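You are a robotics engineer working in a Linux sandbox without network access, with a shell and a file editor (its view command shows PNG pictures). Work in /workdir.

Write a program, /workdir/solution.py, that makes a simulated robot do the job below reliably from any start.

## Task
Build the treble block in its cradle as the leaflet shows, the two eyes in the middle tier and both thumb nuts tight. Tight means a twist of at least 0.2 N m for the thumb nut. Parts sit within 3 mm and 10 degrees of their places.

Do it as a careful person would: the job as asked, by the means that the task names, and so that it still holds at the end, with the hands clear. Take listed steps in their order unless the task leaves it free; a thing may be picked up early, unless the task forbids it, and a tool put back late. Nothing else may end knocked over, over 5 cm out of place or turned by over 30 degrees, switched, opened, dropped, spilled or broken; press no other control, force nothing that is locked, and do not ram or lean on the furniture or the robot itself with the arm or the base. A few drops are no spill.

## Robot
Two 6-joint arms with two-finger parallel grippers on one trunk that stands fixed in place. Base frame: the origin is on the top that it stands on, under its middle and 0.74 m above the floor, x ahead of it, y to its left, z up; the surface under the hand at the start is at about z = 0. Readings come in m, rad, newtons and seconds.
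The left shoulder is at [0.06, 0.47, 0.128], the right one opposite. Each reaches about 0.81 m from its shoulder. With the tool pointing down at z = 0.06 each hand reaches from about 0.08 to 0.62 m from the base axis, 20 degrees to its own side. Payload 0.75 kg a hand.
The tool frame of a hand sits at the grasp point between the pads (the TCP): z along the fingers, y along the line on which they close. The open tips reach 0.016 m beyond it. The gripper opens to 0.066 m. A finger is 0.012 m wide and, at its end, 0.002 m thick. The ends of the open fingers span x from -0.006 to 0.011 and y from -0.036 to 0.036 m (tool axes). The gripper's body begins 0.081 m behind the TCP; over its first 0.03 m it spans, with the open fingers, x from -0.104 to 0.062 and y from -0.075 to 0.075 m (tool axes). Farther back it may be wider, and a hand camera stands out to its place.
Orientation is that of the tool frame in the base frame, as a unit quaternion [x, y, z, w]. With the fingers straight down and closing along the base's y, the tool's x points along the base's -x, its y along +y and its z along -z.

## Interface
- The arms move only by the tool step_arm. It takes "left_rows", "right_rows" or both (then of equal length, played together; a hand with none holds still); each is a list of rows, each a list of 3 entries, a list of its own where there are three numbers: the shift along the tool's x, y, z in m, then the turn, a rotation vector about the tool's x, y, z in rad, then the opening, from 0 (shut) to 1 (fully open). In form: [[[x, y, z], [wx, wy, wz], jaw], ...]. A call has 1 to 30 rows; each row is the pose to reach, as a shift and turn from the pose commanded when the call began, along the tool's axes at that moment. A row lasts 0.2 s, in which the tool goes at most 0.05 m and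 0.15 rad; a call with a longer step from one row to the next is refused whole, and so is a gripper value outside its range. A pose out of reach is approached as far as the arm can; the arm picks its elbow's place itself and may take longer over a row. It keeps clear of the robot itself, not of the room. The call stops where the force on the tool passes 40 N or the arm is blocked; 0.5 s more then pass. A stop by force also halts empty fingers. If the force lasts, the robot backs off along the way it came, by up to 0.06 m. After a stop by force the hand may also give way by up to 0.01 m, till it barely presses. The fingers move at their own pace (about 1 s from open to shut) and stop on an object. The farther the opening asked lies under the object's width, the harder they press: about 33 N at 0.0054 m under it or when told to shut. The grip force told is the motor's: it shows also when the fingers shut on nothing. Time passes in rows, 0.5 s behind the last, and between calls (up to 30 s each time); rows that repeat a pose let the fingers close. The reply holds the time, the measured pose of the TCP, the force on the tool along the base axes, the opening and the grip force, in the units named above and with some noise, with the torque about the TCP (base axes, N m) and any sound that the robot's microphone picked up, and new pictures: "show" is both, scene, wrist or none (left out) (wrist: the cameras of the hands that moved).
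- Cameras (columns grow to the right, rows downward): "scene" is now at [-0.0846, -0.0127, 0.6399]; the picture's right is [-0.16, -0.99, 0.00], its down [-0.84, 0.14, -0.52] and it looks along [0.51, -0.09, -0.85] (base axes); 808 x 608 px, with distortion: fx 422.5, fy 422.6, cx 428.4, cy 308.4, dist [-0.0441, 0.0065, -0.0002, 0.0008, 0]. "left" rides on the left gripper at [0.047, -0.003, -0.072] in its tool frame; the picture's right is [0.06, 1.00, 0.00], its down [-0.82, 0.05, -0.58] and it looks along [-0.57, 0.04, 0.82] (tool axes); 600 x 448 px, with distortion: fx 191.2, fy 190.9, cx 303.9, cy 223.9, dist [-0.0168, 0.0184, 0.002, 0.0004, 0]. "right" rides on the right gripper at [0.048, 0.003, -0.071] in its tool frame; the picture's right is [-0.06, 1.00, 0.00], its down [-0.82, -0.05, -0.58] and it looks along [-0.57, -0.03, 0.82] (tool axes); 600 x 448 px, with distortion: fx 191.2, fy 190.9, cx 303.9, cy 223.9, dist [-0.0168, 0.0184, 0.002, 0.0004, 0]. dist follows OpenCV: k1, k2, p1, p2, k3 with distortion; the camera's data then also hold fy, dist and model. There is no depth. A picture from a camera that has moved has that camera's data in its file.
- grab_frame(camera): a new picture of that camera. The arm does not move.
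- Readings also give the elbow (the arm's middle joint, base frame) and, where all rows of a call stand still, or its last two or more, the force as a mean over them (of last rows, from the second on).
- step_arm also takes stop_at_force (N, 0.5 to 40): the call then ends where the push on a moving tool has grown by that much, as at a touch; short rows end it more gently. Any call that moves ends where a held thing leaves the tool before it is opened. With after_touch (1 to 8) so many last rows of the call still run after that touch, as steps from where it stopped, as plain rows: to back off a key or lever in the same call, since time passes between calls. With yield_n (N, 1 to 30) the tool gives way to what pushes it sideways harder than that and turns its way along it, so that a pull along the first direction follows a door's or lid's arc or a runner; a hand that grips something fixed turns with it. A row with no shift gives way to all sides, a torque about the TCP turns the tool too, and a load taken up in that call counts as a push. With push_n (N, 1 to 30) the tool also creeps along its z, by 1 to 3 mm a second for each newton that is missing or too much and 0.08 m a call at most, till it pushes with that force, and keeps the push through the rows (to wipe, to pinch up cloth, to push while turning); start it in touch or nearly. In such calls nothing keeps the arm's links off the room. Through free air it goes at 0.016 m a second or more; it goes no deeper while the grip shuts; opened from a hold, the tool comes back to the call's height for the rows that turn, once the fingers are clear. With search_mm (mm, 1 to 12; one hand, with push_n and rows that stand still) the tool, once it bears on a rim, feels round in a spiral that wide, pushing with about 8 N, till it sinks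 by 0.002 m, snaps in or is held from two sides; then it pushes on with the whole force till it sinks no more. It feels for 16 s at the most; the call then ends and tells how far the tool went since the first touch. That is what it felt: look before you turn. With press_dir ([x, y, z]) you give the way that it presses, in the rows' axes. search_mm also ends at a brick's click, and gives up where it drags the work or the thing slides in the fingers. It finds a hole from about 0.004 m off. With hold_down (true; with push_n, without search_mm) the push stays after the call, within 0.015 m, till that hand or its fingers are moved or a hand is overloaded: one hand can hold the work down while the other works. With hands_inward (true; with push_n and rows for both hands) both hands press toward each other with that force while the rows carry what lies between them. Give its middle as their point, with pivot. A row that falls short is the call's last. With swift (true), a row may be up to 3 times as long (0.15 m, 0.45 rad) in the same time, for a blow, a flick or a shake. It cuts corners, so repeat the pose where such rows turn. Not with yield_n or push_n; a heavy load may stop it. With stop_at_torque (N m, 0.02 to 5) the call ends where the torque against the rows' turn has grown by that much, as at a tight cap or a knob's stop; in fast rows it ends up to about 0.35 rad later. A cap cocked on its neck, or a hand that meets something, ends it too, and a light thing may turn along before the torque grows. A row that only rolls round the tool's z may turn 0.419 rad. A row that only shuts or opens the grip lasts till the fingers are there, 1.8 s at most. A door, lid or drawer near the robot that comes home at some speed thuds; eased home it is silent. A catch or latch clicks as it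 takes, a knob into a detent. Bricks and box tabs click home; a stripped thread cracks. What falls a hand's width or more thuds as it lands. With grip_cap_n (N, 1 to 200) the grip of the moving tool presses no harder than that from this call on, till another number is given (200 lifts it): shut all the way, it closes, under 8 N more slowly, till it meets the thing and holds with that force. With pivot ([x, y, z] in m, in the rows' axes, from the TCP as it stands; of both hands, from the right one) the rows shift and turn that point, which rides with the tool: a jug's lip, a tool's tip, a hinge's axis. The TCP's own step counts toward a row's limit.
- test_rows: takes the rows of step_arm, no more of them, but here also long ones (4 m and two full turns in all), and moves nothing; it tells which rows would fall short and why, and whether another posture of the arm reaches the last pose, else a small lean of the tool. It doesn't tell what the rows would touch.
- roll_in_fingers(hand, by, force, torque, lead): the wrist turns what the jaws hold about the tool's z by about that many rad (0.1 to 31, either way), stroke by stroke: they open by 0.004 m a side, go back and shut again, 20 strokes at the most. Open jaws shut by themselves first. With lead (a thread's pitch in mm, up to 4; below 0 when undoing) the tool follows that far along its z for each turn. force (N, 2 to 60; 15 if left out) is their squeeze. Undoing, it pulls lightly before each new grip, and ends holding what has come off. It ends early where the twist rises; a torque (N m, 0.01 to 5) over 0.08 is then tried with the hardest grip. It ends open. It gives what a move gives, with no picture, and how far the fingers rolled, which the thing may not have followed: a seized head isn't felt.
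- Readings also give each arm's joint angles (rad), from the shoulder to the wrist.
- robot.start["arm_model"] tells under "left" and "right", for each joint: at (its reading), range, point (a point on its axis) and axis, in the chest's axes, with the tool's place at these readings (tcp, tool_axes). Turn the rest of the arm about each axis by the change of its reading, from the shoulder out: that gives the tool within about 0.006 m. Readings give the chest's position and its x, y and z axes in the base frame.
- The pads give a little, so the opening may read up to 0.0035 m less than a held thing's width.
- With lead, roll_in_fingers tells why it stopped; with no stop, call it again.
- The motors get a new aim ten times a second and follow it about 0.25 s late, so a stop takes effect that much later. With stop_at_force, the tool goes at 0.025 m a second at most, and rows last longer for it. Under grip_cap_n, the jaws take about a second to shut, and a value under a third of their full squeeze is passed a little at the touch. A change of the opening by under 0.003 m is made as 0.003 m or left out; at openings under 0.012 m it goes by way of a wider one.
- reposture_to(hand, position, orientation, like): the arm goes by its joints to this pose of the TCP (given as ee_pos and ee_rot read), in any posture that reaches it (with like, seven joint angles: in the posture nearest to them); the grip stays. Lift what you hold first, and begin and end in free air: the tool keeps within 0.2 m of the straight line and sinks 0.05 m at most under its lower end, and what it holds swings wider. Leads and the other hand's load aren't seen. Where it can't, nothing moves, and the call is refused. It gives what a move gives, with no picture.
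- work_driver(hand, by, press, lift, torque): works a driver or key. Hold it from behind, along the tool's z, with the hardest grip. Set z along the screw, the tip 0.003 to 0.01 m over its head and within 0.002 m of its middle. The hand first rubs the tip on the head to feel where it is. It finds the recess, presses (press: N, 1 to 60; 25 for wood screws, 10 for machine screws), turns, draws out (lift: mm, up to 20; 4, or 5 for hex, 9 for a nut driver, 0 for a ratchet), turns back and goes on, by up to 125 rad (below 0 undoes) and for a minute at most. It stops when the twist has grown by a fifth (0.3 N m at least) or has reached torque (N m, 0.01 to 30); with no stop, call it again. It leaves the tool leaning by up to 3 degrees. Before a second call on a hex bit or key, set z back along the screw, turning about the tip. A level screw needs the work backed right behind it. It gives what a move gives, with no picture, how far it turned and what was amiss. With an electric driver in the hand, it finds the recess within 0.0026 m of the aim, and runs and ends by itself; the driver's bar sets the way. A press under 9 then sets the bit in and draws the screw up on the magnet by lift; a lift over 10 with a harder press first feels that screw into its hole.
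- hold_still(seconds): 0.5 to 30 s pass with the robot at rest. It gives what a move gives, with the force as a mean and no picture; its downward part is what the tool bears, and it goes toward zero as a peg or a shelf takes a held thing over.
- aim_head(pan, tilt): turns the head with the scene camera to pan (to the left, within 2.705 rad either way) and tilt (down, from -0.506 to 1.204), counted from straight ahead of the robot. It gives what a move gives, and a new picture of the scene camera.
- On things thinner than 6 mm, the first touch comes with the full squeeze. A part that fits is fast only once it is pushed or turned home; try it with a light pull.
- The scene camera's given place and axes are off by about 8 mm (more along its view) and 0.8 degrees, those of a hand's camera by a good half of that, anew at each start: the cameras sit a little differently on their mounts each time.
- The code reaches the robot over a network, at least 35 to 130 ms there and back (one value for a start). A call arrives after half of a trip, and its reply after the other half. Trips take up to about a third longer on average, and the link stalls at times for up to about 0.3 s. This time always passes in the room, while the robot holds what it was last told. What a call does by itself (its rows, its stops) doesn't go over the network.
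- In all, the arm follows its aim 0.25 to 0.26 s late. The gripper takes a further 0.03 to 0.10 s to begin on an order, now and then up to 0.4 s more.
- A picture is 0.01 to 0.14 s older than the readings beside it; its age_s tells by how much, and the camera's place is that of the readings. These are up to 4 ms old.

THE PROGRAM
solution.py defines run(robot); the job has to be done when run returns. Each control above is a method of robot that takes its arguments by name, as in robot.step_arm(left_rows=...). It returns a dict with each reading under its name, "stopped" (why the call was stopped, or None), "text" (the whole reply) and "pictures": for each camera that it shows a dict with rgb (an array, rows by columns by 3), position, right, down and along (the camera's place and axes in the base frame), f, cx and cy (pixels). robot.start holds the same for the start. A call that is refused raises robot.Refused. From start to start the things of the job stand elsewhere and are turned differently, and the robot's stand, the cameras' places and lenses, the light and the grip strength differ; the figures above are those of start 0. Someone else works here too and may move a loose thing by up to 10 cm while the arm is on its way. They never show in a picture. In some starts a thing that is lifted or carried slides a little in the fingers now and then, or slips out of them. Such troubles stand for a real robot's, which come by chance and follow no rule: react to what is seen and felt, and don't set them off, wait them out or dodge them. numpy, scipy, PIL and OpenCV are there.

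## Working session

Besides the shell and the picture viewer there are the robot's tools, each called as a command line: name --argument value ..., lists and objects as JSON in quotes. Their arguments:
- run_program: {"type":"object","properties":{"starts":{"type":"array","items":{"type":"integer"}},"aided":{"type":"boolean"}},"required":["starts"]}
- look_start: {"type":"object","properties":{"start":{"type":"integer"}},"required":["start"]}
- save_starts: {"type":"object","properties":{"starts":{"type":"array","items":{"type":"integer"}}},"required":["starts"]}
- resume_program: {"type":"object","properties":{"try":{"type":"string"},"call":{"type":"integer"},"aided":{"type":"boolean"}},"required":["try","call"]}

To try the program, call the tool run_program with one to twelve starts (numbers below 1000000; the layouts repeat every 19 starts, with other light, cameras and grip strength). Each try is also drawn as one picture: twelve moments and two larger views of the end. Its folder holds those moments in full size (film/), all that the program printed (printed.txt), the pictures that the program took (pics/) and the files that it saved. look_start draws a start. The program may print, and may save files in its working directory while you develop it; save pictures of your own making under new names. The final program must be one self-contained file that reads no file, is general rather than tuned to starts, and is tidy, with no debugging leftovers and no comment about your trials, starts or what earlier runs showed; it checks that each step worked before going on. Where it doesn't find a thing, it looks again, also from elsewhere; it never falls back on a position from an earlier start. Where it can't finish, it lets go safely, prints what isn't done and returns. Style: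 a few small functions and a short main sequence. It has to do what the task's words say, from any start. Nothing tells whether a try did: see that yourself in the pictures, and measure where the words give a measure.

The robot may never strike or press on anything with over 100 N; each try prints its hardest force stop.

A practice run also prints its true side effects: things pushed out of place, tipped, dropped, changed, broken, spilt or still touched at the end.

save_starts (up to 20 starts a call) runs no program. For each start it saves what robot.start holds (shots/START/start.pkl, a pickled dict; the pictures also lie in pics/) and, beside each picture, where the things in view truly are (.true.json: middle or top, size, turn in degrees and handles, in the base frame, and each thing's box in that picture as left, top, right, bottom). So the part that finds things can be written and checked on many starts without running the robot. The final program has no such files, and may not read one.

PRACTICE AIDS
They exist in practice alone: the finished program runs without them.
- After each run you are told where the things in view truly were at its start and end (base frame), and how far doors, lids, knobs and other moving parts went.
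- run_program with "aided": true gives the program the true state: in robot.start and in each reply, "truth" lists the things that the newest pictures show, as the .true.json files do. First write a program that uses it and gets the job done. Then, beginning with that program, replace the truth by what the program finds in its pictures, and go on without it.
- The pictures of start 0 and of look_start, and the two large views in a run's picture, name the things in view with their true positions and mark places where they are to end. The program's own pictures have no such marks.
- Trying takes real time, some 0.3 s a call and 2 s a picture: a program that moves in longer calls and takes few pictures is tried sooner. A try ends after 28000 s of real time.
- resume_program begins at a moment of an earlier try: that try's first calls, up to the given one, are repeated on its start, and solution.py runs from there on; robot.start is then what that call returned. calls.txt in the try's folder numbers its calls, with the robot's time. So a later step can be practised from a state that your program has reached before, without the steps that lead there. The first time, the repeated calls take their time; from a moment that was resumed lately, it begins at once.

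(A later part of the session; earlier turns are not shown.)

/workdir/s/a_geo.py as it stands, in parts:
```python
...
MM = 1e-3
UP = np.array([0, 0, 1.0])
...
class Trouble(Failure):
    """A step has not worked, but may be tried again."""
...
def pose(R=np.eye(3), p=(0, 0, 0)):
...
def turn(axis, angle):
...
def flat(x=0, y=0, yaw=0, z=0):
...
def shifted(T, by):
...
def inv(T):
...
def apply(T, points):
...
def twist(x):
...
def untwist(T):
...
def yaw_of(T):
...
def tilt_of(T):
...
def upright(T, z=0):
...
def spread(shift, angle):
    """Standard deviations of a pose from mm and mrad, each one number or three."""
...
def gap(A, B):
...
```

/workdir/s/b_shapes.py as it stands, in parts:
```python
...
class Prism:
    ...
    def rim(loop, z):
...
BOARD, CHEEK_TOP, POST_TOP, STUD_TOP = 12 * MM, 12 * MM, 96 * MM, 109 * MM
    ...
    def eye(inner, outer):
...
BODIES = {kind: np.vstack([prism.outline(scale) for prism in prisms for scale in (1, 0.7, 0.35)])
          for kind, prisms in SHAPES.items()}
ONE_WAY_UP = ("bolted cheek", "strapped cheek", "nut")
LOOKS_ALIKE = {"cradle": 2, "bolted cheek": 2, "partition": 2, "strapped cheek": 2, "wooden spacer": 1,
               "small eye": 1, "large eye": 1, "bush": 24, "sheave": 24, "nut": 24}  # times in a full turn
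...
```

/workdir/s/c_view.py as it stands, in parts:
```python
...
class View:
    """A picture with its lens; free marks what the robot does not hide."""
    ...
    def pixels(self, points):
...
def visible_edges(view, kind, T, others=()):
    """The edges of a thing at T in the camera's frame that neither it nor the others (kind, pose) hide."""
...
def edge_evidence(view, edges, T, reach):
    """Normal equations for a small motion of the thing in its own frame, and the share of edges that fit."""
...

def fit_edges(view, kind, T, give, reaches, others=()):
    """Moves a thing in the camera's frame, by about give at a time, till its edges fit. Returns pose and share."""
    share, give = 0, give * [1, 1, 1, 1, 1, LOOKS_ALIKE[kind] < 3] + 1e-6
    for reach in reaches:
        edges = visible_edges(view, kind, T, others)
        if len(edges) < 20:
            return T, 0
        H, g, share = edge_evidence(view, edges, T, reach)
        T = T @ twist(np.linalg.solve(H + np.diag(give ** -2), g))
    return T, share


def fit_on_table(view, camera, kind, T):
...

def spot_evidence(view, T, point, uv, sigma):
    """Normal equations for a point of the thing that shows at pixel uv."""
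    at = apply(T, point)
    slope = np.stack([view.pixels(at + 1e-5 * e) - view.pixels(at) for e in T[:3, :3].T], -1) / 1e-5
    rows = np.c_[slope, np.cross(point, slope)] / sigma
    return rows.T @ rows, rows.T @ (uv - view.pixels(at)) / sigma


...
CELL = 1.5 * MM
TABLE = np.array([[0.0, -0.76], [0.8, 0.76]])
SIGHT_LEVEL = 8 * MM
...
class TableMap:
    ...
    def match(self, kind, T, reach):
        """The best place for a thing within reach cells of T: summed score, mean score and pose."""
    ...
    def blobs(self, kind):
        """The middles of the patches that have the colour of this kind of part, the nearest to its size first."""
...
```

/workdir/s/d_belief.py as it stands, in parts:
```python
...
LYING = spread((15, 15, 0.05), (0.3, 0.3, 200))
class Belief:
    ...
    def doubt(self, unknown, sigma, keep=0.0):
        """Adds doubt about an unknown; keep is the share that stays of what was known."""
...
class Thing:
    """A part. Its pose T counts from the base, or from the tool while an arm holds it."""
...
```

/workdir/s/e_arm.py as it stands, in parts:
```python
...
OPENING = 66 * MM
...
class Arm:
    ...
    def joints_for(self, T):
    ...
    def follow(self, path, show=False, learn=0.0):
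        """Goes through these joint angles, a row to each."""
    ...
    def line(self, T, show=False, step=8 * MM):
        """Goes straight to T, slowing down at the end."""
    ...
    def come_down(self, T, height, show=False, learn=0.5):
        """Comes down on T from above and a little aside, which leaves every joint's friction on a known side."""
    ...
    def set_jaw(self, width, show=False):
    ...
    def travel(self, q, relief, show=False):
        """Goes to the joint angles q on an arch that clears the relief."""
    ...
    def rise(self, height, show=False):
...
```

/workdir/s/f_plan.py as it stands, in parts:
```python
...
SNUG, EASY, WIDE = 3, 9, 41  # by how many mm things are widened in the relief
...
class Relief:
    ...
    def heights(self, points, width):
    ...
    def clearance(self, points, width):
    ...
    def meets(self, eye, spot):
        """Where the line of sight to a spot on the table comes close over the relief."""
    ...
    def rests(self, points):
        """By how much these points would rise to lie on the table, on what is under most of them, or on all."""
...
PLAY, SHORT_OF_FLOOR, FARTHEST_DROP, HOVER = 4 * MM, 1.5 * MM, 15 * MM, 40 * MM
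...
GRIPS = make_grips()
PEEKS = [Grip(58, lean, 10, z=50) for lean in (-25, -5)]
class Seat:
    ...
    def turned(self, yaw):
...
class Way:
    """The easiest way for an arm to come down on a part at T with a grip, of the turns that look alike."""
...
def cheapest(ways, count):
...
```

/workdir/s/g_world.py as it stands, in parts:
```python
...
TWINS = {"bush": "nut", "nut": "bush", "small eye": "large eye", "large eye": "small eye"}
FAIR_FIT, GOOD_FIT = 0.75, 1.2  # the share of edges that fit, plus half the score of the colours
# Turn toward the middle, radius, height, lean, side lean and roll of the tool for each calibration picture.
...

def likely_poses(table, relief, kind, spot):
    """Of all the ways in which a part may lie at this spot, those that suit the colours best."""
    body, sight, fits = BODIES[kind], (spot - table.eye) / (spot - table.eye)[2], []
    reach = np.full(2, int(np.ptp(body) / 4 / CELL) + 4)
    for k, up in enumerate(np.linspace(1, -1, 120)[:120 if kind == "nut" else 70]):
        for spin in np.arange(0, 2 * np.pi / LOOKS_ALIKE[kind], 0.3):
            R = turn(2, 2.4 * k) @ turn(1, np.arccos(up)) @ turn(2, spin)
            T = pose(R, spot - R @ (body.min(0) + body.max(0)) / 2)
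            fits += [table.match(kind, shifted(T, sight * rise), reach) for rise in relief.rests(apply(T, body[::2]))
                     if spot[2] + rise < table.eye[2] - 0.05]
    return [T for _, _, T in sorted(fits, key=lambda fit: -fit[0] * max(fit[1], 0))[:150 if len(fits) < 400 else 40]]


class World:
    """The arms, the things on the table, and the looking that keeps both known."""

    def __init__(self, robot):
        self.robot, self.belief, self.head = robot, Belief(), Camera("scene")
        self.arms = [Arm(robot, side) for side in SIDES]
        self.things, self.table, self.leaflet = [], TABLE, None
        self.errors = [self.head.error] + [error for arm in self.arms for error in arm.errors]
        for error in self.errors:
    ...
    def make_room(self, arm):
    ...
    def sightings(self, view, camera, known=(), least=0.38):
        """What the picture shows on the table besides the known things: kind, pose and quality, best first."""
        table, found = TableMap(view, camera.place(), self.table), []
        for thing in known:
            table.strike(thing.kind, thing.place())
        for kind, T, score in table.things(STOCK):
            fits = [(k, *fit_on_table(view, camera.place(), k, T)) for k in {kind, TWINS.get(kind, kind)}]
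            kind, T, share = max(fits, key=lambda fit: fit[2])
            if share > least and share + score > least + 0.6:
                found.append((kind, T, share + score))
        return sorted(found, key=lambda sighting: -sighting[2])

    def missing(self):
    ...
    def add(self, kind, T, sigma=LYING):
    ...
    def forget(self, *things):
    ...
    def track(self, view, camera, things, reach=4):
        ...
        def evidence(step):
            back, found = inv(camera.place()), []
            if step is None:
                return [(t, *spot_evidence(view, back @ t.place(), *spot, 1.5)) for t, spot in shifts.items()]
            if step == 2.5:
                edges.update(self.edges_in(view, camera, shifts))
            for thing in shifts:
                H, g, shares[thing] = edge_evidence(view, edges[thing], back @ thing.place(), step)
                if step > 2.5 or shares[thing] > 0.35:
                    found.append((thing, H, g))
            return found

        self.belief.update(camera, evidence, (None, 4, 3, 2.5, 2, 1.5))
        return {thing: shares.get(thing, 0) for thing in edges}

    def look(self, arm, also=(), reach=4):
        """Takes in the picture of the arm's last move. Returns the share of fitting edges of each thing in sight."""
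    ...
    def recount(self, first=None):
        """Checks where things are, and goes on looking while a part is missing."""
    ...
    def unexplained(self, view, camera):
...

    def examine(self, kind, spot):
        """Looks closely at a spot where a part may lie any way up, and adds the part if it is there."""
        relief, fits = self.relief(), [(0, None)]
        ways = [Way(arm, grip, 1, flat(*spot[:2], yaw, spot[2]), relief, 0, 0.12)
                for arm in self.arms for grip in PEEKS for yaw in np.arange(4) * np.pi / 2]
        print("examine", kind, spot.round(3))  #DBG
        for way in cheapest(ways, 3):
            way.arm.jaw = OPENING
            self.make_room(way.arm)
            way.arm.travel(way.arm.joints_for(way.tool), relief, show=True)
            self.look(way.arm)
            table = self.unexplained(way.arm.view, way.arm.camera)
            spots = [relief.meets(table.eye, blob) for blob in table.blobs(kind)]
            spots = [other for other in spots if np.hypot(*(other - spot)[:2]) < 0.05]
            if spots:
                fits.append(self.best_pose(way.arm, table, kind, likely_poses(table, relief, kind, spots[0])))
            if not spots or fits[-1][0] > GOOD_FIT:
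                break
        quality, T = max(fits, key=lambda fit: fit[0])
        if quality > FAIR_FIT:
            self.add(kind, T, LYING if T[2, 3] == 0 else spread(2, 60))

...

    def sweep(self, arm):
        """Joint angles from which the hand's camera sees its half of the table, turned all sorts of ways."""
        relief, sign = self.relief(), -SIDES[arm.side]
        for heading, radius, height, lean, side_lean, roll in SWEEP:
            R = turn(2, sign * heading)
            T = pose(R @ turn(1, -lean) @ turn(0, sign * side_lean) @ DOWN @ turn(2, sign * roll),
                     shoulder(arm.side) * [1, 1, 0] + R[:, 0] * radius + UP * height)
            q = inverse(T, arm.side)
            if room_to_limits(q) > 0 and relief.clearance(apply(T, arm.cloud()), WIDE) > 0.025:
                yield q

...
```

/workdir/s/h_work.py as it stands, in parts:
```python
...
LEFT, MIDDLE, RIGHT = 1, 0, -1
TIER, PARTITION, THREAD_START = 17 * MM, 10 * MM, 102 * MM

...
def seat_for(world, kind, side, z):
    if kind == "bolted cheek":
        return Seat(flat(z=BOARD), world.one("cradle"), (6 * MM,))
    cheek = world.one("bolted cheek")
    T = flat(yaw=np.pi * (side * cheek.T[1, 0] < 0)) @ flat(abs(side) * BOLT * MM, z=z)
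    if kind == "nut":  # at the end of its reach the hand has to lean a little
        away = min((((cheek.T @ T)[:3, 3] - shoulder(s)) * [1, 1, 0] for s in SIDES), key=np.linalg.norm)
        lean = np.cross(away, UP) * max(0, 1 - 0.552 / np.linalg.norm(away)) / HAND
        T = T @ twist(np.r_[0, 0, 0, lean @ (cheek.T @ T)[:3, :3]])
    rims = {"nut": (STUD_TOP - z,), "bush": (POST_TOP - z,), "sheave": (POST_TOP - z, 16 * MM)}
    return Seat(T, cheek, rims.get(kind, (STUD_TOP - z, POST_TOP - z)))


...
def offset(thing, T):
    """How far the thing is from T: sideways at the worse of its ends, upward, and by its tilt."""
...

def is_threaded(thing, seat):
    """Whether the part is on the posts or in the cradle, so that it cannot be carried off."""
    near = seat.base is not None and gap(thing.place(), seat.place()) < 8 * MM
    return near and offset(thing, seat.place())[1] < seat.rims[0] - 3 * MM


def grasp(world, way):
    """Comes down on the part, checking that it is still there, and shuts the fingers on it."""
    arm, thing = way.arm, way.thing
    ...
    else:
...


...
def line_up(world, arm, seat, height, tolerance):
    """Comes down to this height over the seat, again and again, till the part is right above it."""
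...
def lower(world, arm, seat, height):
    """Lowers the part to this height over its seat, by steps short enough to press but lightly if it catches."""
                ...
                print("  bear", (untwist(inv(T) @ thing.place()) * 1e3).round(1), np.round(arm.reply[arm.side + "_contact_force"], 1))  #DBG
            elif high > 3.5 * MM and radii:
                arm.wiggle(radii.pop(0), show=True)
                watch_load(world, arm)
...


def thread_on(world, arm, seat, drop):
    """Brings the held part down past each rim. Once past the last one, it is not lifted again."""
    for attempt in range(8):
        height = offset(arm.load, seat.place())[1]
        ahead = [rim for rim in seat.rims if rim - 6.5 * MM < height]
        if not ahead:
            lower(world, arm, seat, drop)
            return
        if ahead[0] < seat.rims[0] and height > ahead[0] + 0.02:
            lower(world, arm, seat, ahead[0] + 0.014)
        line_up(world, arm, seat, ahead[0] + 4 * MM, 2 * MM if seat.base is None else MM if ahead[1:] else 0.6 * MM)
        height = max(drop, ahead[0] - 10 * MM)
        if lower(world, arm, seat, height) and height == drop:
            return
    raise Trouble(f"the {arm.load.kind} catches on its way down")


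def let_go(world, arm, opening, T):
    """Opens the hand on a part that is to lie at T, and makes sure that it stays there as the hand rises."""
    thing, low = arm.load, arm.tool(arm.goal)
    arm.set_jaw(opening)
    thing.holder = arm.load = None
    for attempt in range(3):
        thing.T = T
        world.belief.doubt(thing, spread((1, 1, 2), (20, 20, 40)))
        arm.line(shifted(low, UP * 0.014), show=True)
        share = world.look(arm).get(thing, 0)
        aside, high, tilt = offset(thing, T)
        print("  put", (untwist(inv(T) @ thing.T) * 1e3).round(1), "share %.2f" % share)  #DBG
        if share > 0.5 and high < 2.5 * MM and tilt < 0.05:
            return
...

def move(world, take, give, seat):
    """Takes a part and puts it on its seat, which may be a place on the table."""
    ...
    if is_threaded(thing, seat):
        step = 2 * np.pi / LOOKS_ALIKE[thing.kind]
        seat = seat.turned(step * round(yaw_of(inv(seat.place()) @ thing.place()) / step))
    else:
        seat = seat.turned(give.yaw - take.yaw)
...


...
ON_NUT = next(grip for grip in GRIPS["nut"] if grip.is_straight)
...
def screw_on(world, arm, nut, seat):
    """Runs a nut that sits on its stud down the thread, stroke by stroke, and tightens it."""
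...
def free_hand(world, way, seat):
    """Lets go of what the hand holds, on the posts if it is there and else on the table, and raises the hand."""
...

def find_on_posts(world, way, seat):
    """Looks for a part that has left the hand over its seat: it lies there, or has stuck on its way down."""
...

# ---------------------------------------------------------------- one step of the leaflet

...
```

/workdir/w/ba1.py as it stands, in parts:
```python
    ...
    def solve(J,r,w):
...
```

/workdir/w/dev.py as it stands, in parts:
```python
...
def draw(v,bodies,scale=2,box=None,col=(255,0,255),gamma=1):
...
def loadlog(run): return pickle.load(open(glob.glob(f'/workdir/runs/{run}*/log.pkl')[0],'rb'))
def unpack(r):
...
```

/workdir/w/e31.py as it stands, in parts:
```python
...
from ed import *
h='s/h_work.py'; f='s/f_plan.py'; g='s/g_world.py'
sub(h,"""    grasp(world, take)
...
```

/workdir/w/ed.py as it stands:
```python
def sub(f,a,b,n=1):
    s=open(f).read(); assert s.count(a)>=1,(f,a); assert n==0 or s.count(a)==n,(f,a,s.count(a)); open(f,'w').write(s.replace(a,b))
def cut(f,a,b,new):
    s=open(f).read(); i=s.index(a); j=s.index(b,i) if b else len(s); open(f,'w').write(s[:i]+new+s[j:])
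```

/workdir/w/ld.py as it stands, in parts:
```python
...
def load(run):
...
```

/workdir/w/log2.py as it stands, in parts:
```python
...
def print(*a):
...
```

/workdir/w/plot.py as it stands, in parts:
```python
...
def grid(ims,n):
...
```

View /workdir/w/a.png

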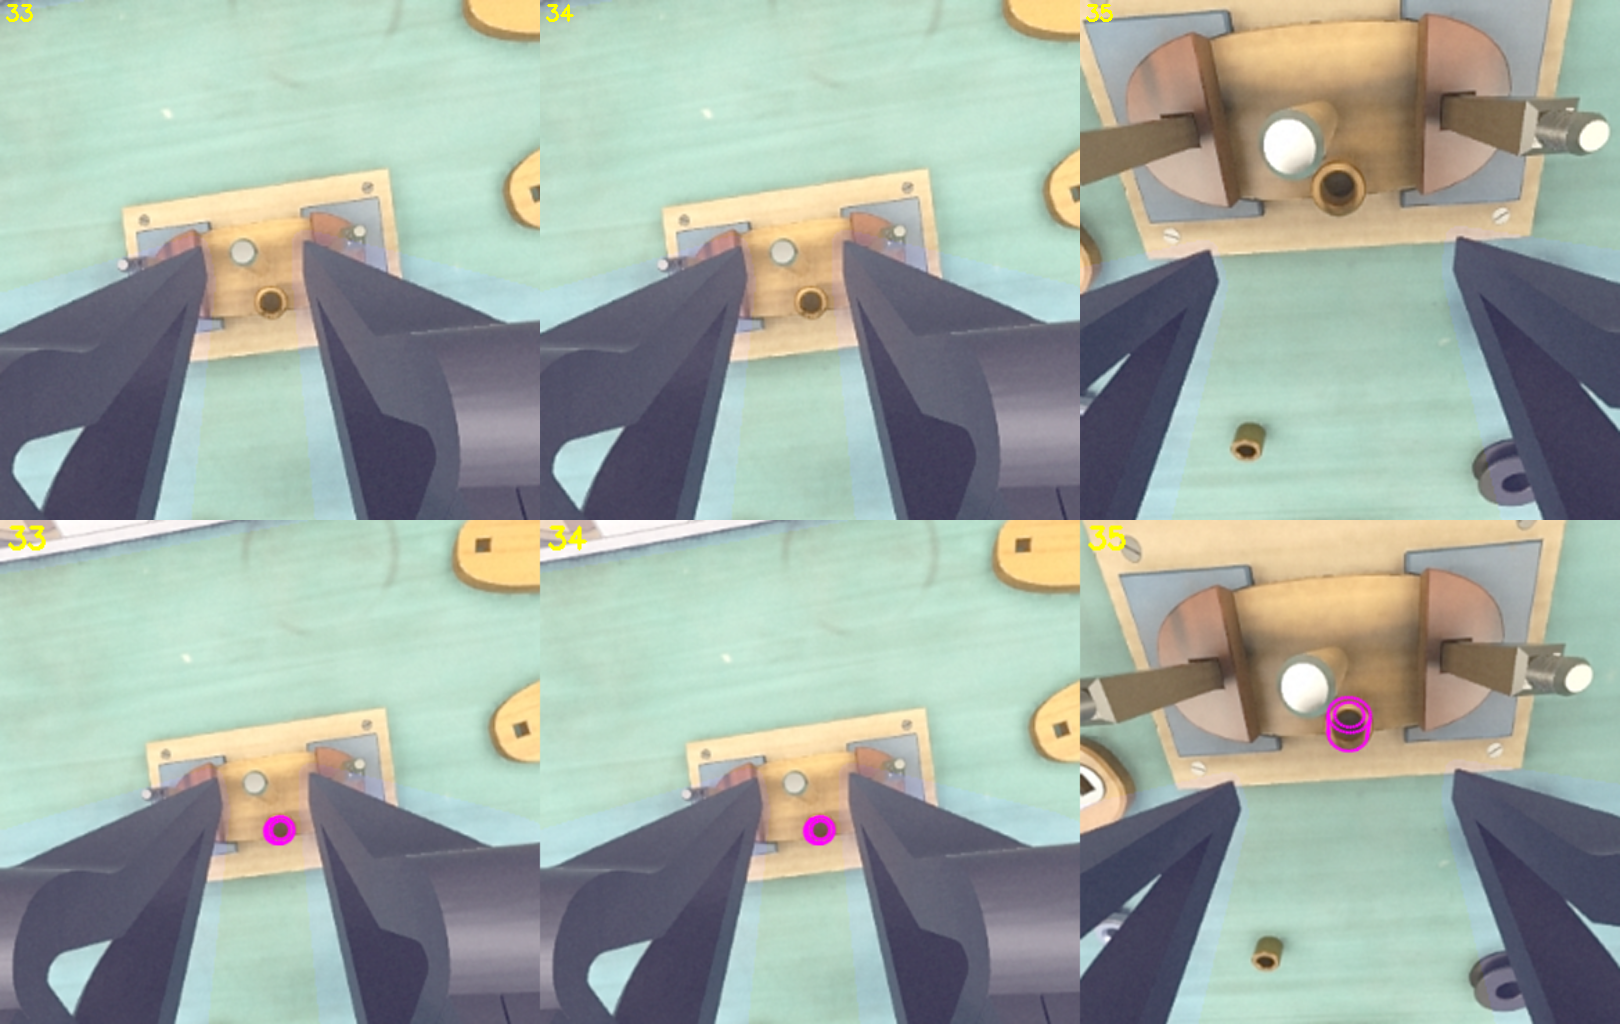

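```bash
cd /workdir && cp -r s /tmp/s_bak3 && cat > w/e32.py <<'E'
import sys; sys.path.insert(0,'w')
from ed import *
h='s/h_work.py'; f='s/f_plan.py'; g='s/g_world.py'; c='s/c_view.py'
cut(c,"def fit_edges(","def spot_evidence(",'''def fit_edges(shots, kind, T, give, reaches, others=()):
    """Moves a thing, by about give at a time, till its edges fit the shots (view, camera). Returns pose and share."""
    give = give * [1, 1, 1, 1, 1, LOOKS_ALIKE[kind] < 3] + 1e-6
    for reach in reaches:
        found = []
        for view, camera in shots:
            back = inv(camera)
            edges = visible_edges(view, kind, back @ T, [(other, back @ at) for other, at in others])
            if len(edges) >= 20:
                found.append(edge_evidence(view, edges, back @ T, reach))
        if not found:
            return T, 0
        H, g, shares = map(sum, zip(*found))
        T = T @ twist(np.linalg.solve(H + np.diag(give ** -2), g))
    return T, shares / max(len(found), min(len(shots), 2))


def fit_level(shots, kind, T, z=0, others=()):
    T, share = fit_edges(shots, kind, upright(T, z), spread((10, 10, 0), (0, 0, 100)), (4, 3, 2, 2), others)
    return upright(T, z), share


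''')
sub(c,"        return found\n\n\n    def explain","        return found\n\n    def explain")
sub(g,"*fit_on_table(view, camera.place(), k, T))","*fit_level([(view, camera.place())], k, T))")
cut(g,"    def examine(self, kind, spot):","    def sweep(",'''    def peeks(self, spot, relief):
        """Three ways to look closely at a spot, from different sides."""
        ways = [Way(arm, grip, 1, flat(*spot[:2], yaw, spot[2]), relief, 0, 0.12)
                for arm in self.arms for grip in PEEKS for yaw in np.arange(8) * np.pi / 4]
        ways = cheapest(ways, len(ways))
        for _ in range(3):
            if ways:
                way = ways[0]
                yield way
                ways = [w for w in ways if gap(w.tool @ w.arm.camera.mount, way.tool @ way.arm.camera.mount) > 0.055]
                ways.sort(key=lambda other: other.cost + 3 * (other.arm is not way.arm))

    def examine(self, kind, spot, starts=()):
        """Looks for a part that may lie any way up near a spot, or in one of these poses. Adds it if it is there."""
        relief, starts, shots, tables, quality = self.relief(), list(starts), [], [], 0
        print("examine", kind, spot.round(3))  #DBG
        for way in self.peeks(spot, relief):
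            way.arm.jaw = OPENING
            self.make_room(way.arm)
            way.arm.travel(way.arm.joints_for(way.tool), relief, show=True)
            self.look(way.arm)
            shots.append((way.arm.view, way.arm.camera.place()))
            tables.append(self.unexplained(way.arm.view, way.arm.camera))
            spots = [relief.meets(tables[-1].eye, blob) for blob in tables[-1].blobs(kind)]
            for other in [other for other in spots if np.hypot(*(other - spot)[:2]) < 0.04][:1]:
                starts += likely_poses(tables[-1], relief, kind, other)
            if starts and shots[1:]:
                quality, T = self.best_pose(shots, tables, kind, starts)
            if not starts or quality > GOOD_FIT:
                break
        if quality > FAIR_FIT:
            return self.add(kind, T, LYING if T[2, 3] == 0 else spread(2, 60))

    def best_pose(self, shots, tables, kind, starts):
        """Fits a part's edges from each of these poses. Returns quality and pose of the best fit that can stand."""
        relief, fits = self.relief(), [(0, None)]
        others = [(thing.kind, thing.T) for thing in self.things if gap(thing.T, starts[0]) < 0.12]
        rough = [fit_edges(shots, kind, start, spread(3, 100), (8, 6, 4), others) for start in starts]
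        for T, _ in sorted(rough, key=lambda fit: -fit[1])[:60]:
            T, share = fit_edges(shots, kind, T, spread(3, 100), (4, 3, 2, 2), others)
            if T[2, 2] < 0 and kind not in ONE_WAY_UP:
                T = T @ pose(turn(0, np.pi), UP * BODIES[kind][:, 2].max())
            propped = relief.heights(apply(T, BODIES[kind]), SNUG).any()
            level = tilt_of(T) < (0.1 if propped else 0.6)
            if level and T[2, 3] < 4 * MM:
                T, share = fit_level(shots, kind, T, 0, others)
            body = apply(T, BODIES[kind])
            sunk = np.mean(body[:, 2] < relief.heights(body, SNUG) - 3 * MM)
            if share > 0.45 and relief.clearance(body, EASY) < 5 * MM:
                colour = np.mean([table.match(kind, T, np.array([1, 1]))[1] for table in tables])
                fits.append((share + colour / 2 + 0.08 * level - max(0, sunk - 0.25), T))
        quality, T = max(fits, key=lambda fit: fit[0])  #DBG
        print("fit", kind, "%.2f" % quality, T is not None and (T[:3, 3].round(3), "tilt %.0f" % np.degrees(tilt_of(T))))  #DBG
        return max(fits, key=lambda fit: fit[0])

''')
sub(g,"FAIR_FIT, GOOD_FIT = 0.75, 1.2 ","FAIR_FIT, GOOD_FIT = 0.75, 1.0 ")
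sub(g,"[:150 if len(fits) < 400 else 40]]","[:80 if len(fits) < 400 else 30]]")
# tight sheaves
sub(h,"""            elif high > 3.5 * MM and radii:
""","""            elif high > 3.5 * MM and radii and not is_nearly_home(thing, seat):
""")
cut(h,"def thread_on(","def move(",'''def thread_on(world, arm, seat, drop):
    """Brings the held part down past each rim. Once past the last one, it is not lifted again."""
    for attempt in range(8):
        height = offset(arm.load, seat.place())[1]
        ahead = [rim for rim in seat.rims if rim - PAST_RIM < height]
        if ahead:
            if ahead[0] < seat.rims[0] and height > ahead[0] + 0.02:
                lower(world, arm, seat, ahead[0] + 0.014)
            line_up(world, arm, seat, ahead[0] + 4 * MM, 2 * MM if seat.base is None else MM if ahead[1:] else 0.6 * MM)
        height = max(drop, ahead[0] - 10 * MM) if ahead else drop
        went_down = lower(world, arm, seat, height)
        if not ahead or (height == drop if went_down else is_nearly_home(arm.load, seat)):
            return
    raise Trouble(f"the {arm.load.kind} catches on its way down")


def let_go(world, arm, opening, T):
    """Opens the hand on a part that is to lie at T, and sees that it does."""
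    thing = arm.load
    arm.set_jaw(opening)
    thing.T, thing.holder, arm.load = T, None, None
    world.belief.doubt(thing, spread((1, 1, 2), (20, 20, 40)))
    arm.line(shifted(arm.tool(arm.goal), UP * 0.014), show=True)
    share = world.look(arm).get(thing, 0)
    print("  put", (untwist(inv(T) @ thing.T) * 1e3).round(1), "share %.2f" % share)  #DBG
    if share < 0.5 or not is_seated(thing, T):
        raise Trouble(f"the {thing.kind} does not lie in its place")


''')
sub(h,'''def grasp(world, way):''','''def is_nearly_home(thing, seat):
    """Whether the part is better let go than held on to. A sheave may sit tight from the top of its bush on."""
    top = seat.rims[-1] + 2 * MM if thing.kind == "sheave" else min(FARTHEST_DROP, seat.rims[-1] - PAST_RIM)
    return offset(thing, seat.place())[1] < top


def is_seated(thing, T):
    aside, high, tilt = offset(thing, T)
    return aside < 3 * MM and high < 2.5 * MM and tilt < 0.06


def grasp(world, way):''')
sub(h,"TIER, PARTITION, THREAD_START = 17 * MM, 10 * MM, 102 * MM","TIER, PARTITION, SHEAVE, THREAD_START = 17 * MM, 10 * MM, 16 * MM, 102 * MM\nPAST_RIM = 6.5 * MM  # a part that is caught on a rim does not seem to sink as far as this")
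sub(h,'"sheave": (POST_TOP - z, 16 * MM)','"sheave": (POST_TOP - z, SHEAVE)')
cut(h,"def find_on_posts(","# ---------------------------------------------------------------- one step",'''def come_onto(world, arm, kind, seat, opening, height):
    """Brings the empty hand down over a seat, the fingers this wide apart, as if to take a part at this height."""
    relief, grips = world.relief(seat.place()[2, 3]), [ON_NUT] if kind == "nut" else GRIPS[kind]
    way = cheapest([Way(arm, grip, 24, seat.place(height), relief, 0.02, 0.01) for grip in grips], 1)
    if not way:
        raise Trouble(f"the {kind} is out of reach")
    arm.jaw = opening
    world.make_room(arm)
    arm.travel(arm.joints_for(shifted(way[0].tool, UP * 0.02)), relief)
    arm.come_down(way[0].tool, 0.015)


def press_home(world, arm, sheave, seat):
    """Works a sheave that sits tight on its bush down with the fingertips, turning it to and fro."""
    high = offset(sheave, seat.place())[1]
    come_onto(world, arm, "sheave", seat, 34 * MM, high + SHEAVE + 2 * MM)
    centre = seat.place()
    start, phases = inv(centre) @ arm.tool(arm.goal), np.linspace(0, 1, 29)
    path = [centre @ flat(yaw=0.2 * np.sin(4 * np.pi * t), z=-0.018 * min(1, 2.5 * t)) @ start for t in phases]
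    arm.follow([arm.joints_for(T) for T in path])
    print("pressed", "%.1f" % (high / MM), (arm.tool()[:3, 3] - path[0][:3, 3]).round(4), np.round(arm.reply[arm.side + "_contact_force"], 1))  #DBG
    arm.rise(0.04)


def find_on_posts(world, way, seat):
    """Looks for a part that has left the hand over its seat, and finishes the step if the part is nearly there."""
    kind, tilts = way.thing.kind, 0.2 * np.array([[0, 0], [1, 0], [-1, 0], [0, 1], [0, -1]])
    starts = [seat.place(height) @ twist(np.r_[0, 0, 0, tilt, 0])
              for height in np.arange(-4 * MM, seat.rims[0] + 4 * MM, 4 * MM) for tilt in tilts]
    for attempt in range(4):
        world.forget(way.thing)
        thing = world.examine(kind, seat.place(SIGHT_LEVEL)[:3, 3], starts)
        way.thing = thing or way.thing
        if not thing or not is_threaded(thing, seat):
            return
        print("on posts", kind, (untwist(inv(seat.place()) @ thing.T) * 1e3).round(1))  #DBG
        if kind == "nut":
            come_onto(world, way.arm, kind, seat, ON_NUT.opening, offset(thing, seat.place())[1])
            screw_on(world, way.arm, thing, seat)
        thing.built = kind == "nut" or is_seated(thing, like_turned(seat, thing).place())
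        if thing.built or kind != "sheave" or offset(thing, seat.place())[1] > SHEAVE - 2 * MM or attempt == 3:
            return
        press_home(world, way.arm, thing, seat)


def recover(world, way, seat):
    """Frees the hand and finds out where things are now."""
    free_hand(world, way, seat)
    first = way.arm
    if gap(way.thing.T, seat.place()) < 0.025 and not way.thing.built:
        find_on_posts(world, way, seat)
        first = None
    if first or world.missing():
        world.recount(first)


''')
sub(h,"""        step = 2 * np.pi / LOOKS_ALIKE[thing.kind]
        seat = seat.turned(step * round(yaw_of(inv(seat.place()) @ thing.place()) / step))
""","""        seat = like_turned(seat, thing)
""")
sub(h,'''def is_threaded(thing, seat):''','''def like_turned(seat, thing):
    """Of the turns of the seat that look alike, the one nearest to the part's."""
    step = 2 * np.pi / LOOKS_ALIKE[thing.kind]
    return seat.turned(step * round(yaw_of(inv(seat.place()) @ thing.place()) / step))


def is_threaded(thing, seat):''')
sub(h,"    relief, grips = world.relief(seat.place()[2, 3]), [ON_NUT]","    relief, grips = world.relief(), [ON_NUT]")
E
python3 w/e32.py && ./mk && grep -n "fit_on_table" s/*.py w/t*.py | head; cat > w/t35.py <<'E'
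"""offline two-view fit: t35.py RUN kind:x:y:idx,idx ..."""
from dev import *
run=sys.argv[1]; log=loadlog(run); L=pickle.load(open(glob.glob(f'runs/{run}*/looks.pkl')[0],'rb'))
class Cam:
    arm=None
    def __init__(s,T): s.T=T
    def place(s): return s.T
ims=[]
for job in sys.argv[2:]:
    kind,x,y,idx=job.split(':'); idx=list(map(int,idx.split(','))); spot=np.array([float(x),float(y),0])
    w=World.__new__(World); w.table=TABLE; w.leaflet=None
    w.things=[Thing(k,T) for k,T,s,h,b in L[idx[0]][3] if not(k==kind and gap(T,flat(*spot[:2]))<.04 and not b)]
    relief=w.relief(); shots=[]; tables=[]; starts=[]; t0=time.time()
    for i in idx:
        n,side,cam,th,free,tool=L[i]; v=View(unpack(log[n][2])['pictures'][side]); v.free=cv2.imdecode(free,0)
        shots.append((v,cam)); tables.append(w.unexplained(v,Cam(cam)))
        spots=[relief.meets(tables[-1].eye,b) for b in tables[-1].blobs(kind)]
        near=[s for s in spots if np.hypot(*(s-spot)[:2])<.04]; print(' blobs',len(spots),np.round(near,3).tolist())
        if near: starts+=likely_poses(tables[-1],relief,kind,near[0])
    t1=time.time(); q,T=w.best_pose(shots,tables,kind,starts) if starts else (0,None); print(' time %.1f %.1f'%(t1-t0,time.time()-t1))
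    for v,cam in shots: ims.append(draw(v,[(kind,inv(cam)@T)] if T is not None else [],1.5,(150,40,450,340),gamma=.7))
cv2.imwrite('w/a.png',grid(ims,min(4,len(ims))))
E
python3 w/t35.py 029_start47 bush:.318:-.025:34,35
```

```text
w/t13.py:16:    print('   ',B.ravel(),L[:2,:2].ravel()); v.cover(apply(inv(cam),L),3); m=TableMap(v,cam,B); t1=time.time(); F=m.things(list(SHAPES)); F=[(f[0],*fit_on_table(v,cam,f[0],f[1]),f[2]) for f in F]; t2=time.time(); out=[]
w/t17.py:13:    t=time.time(); m=TableMap(view,cam,w.table); S=[(k,*fit_on_table(view,cam,k,T),sc) for k,T,sc in m.things(STOCK)]; t=time.time()-t
w/t18.py:21:            e={k:fit_on_table(view,cam,k,f[2])[1] for k,f in fits.items()}
w/t20.py:19:        S=[(kk,*fit_on_table(view,cam,kk,T)) for kk,T,sc in TableMap(view,cam,B).things(STOCK)]
 blobs 6 [[0.318, -0.02, 0.031]]
 blobs 10 [[0.317, -0.021, 0.032], [0.347, -0.011, 0.114], [0.338, -0.044, 0.032], [0.346, -0.021, 0.055]]
fit bush 1.01 (array([ 0.318, -0.029,  0.027]), 'tilt 84')
 time 0.4 2.6
```

```bash
cd /workdir && cat >> w/t35.py <<'E'
import os
if os.environ.get('TRUE'):
    T=flat(*eval(os.environ['TRUE'])); others=[(t.kind,t.T) for t in w.things if gap(t.T,T)<.12]
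    print('true',[fit_edges([s],kind,T,spread(.01,.01),(2,),others)[1] for s in shots],[t.match(kind,T,np.array([1,1]))[1] for t in tables])
    T2,s=fit_edges(shots,kind,T,spread(3,100),(4,3,2,2),others); print(T2[:3,3],np.degrees(tilt_of(T2)),s); w.best_pose(shots,tables,kind,[T])
    print(sorted((round(np.degrees(tilt_of(S))),*(S[:3,3]*1e3).round()) for S in starts)[:12])
    ims=[draw(v,[(kind,inv(cam)@T2)]*k,6,(lambda u:(int(u[0])-35,int(u[1])-35,int(u[0])+35,int(u[1])+35))(v.pixels(apply(inv(cam),T[:3,3]+UP*.008))),gamma=.7) for v,cam in shots for k in (0,1)]
    cv2.imwrite('w/a.png',grid(ims,4))
E
TRUE=.318,-.025,0,.024 python3 w/t35.py 029_start47 bush:.318:-.025:34,35
```

```text
 blobs 6 [[0.318, -0.02, 0.031]]
 blobs 10 [[0.317, -0.021, 0.032], [0.347, -0.011, 0.114], [0.338, -0.044, 0.032], [0.346, -0.021, 0.055]]
fit bush 1.01 (array([ 0.318, -0.029,  0.027]), 'tilt 84')
 time 0.4 2.5
true [np.float64(0.3229166666666667), np.float64(0.19626168224299065)] [np.float32(0.36734694), np.float32(0.49223727)]
[ 0.317 -0.023  0.024] 5.481668437382364 0.5065385377451952
fit bush 0.77 (array([ 0.317, -0.02 ,  0.017]), 'tilt 5')
[(47, np.float64(318.0), np.float64(-21.0), np.float64(7.0)), (47, np.float64(318.0), np.float64(-20.0), np.float64(31.0)), (50, np.float64(308.0), np.float64(-19.0), np.float64(7.0)), (52, np.float64(316.0), np.float64(-18.0), np.float64(8.0)), (52, np.float64(317.0), np.float64(-21.0), np.float64(32.0)), (52, np.float64(317.0), np.float64(-20.0), np.float64(32.0)), (53, np.float64(316.0), np.float64(-20.0), np.float64(8.0)), (53, np.float64(316.0), np.float64(-20.0), np.float64(32.0)), (55, np.float64(318.0), np.float64(-21.0), np.float64(32.0)), (56, np.float64(308.0), np.float64(-17.0), np.float64(8.0)), (56, np.float64(314.0), np.float64(-20.0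), np.float64(32.0)), (57, np.float64(318.0), np.float64(-23.0), np.float64(32.0))]
```

View /workdir/w/a.png

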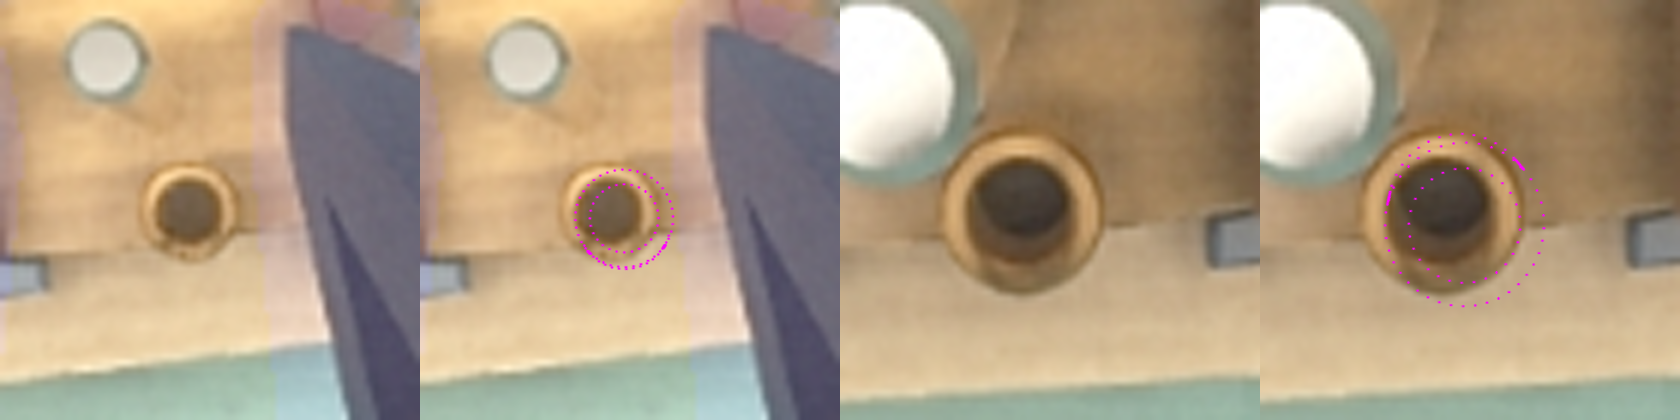

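```bash
cd /workdir && python3 - <<'E'
import sys; sys.path.insert(0,'w')
from ed import *
g='s/g_world.py'
cut(g,"def likely_poses(","class World:",'''def likely_poses(table, relief, kind, spot):
    """Of all the ways in which a part may lie at this spot, those that suit the colours best, upright or not."""
    body, sight, poses = BODIES[kind], (spot - table.eye) / (spot - table.eye)[2], []
    for k, up in enumerate(np.linspace(1, -1, 120)[:120 if kind == "nut" else 70]):
        for spin in np.arange(0, 2 * np.pi / LOOKS_ALIKE[kind], 0.3):
            R = turn(2, 2.4 * k) @ turn(1, np.arccos(up)) @ turn(2, spin)
            T = pose(R, spot - R @ (body.min(0) + body.max(0)) / 2)
            poses += [shifted(T, sight * rise) for rise in relief.rests(apply(T, body[::2]))
                      if spot[2] + rise < table.eye[2] - 0.05]
    if np.ptp(body) < 0.03:
        return poses
    fits = [table.match(kind, T, np.full(2, int(np.ptp(body) / 4 / CELL) + 4)) for T in poses]
    poses = [T for _, _, T in sorted(fits, key=lambda fit: -fit[0] * max(fit[1], 0))]
    return [T for T in poses if tilt_of(T) < 0.01][:8] + poses[:40]


''')
E
python3 w/t35.py 029_start47 bush:.318:-.025:34,35; grep -n "pick\|plan" runs/028_start35/detail.txt | sed -n 1,8p >/dev/null; python3 w/t35.py 028_start35 bush:.177:-.368:73,78  bush:.177:-.368:83,95 bush:.177:-.368:74,89;
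```

```text
 blobs 6 [[0.318, -0.02, 0.031]]
 blobs 10 [[0.317, -0.021, 0.032], [0.347, -0.011, 0.114], [0.338, -0.044, 0.032], [0.346, -0.021, 0.055]]
fit bush 1.25 (array([ 0.318, -0.02 ,  0.022]), 'tilt 4')
 time 0.3 3.9
 blobs 1 [[0.175, -0.367, 0.008]]
 blobs 1 [[0.177, -0.367, 0.008]]
fit bush 1.03 (array([ 0.171, -0.361,  0.009]), 'tilt 88')
 time 0.3 1.3
 blobs 1 [[0.179, -0.369, 0.008]]
 blobs 1 [[0.178, -0.369, 0.008]]
fit bush 1.33 (array([ 0.173, -0.364,  0.01 ]), 'tilt 87')
 time 0.2 1.3
 blobs 1 [[0.176, -0.366, 0.008]]
 blobs 1 [[0.179, -0.369, 0.008]]
fit bush 0.98 (array([ 0.174, -0.361,  0.008]), 'tilt 85')
 time 0.2 1.3
```

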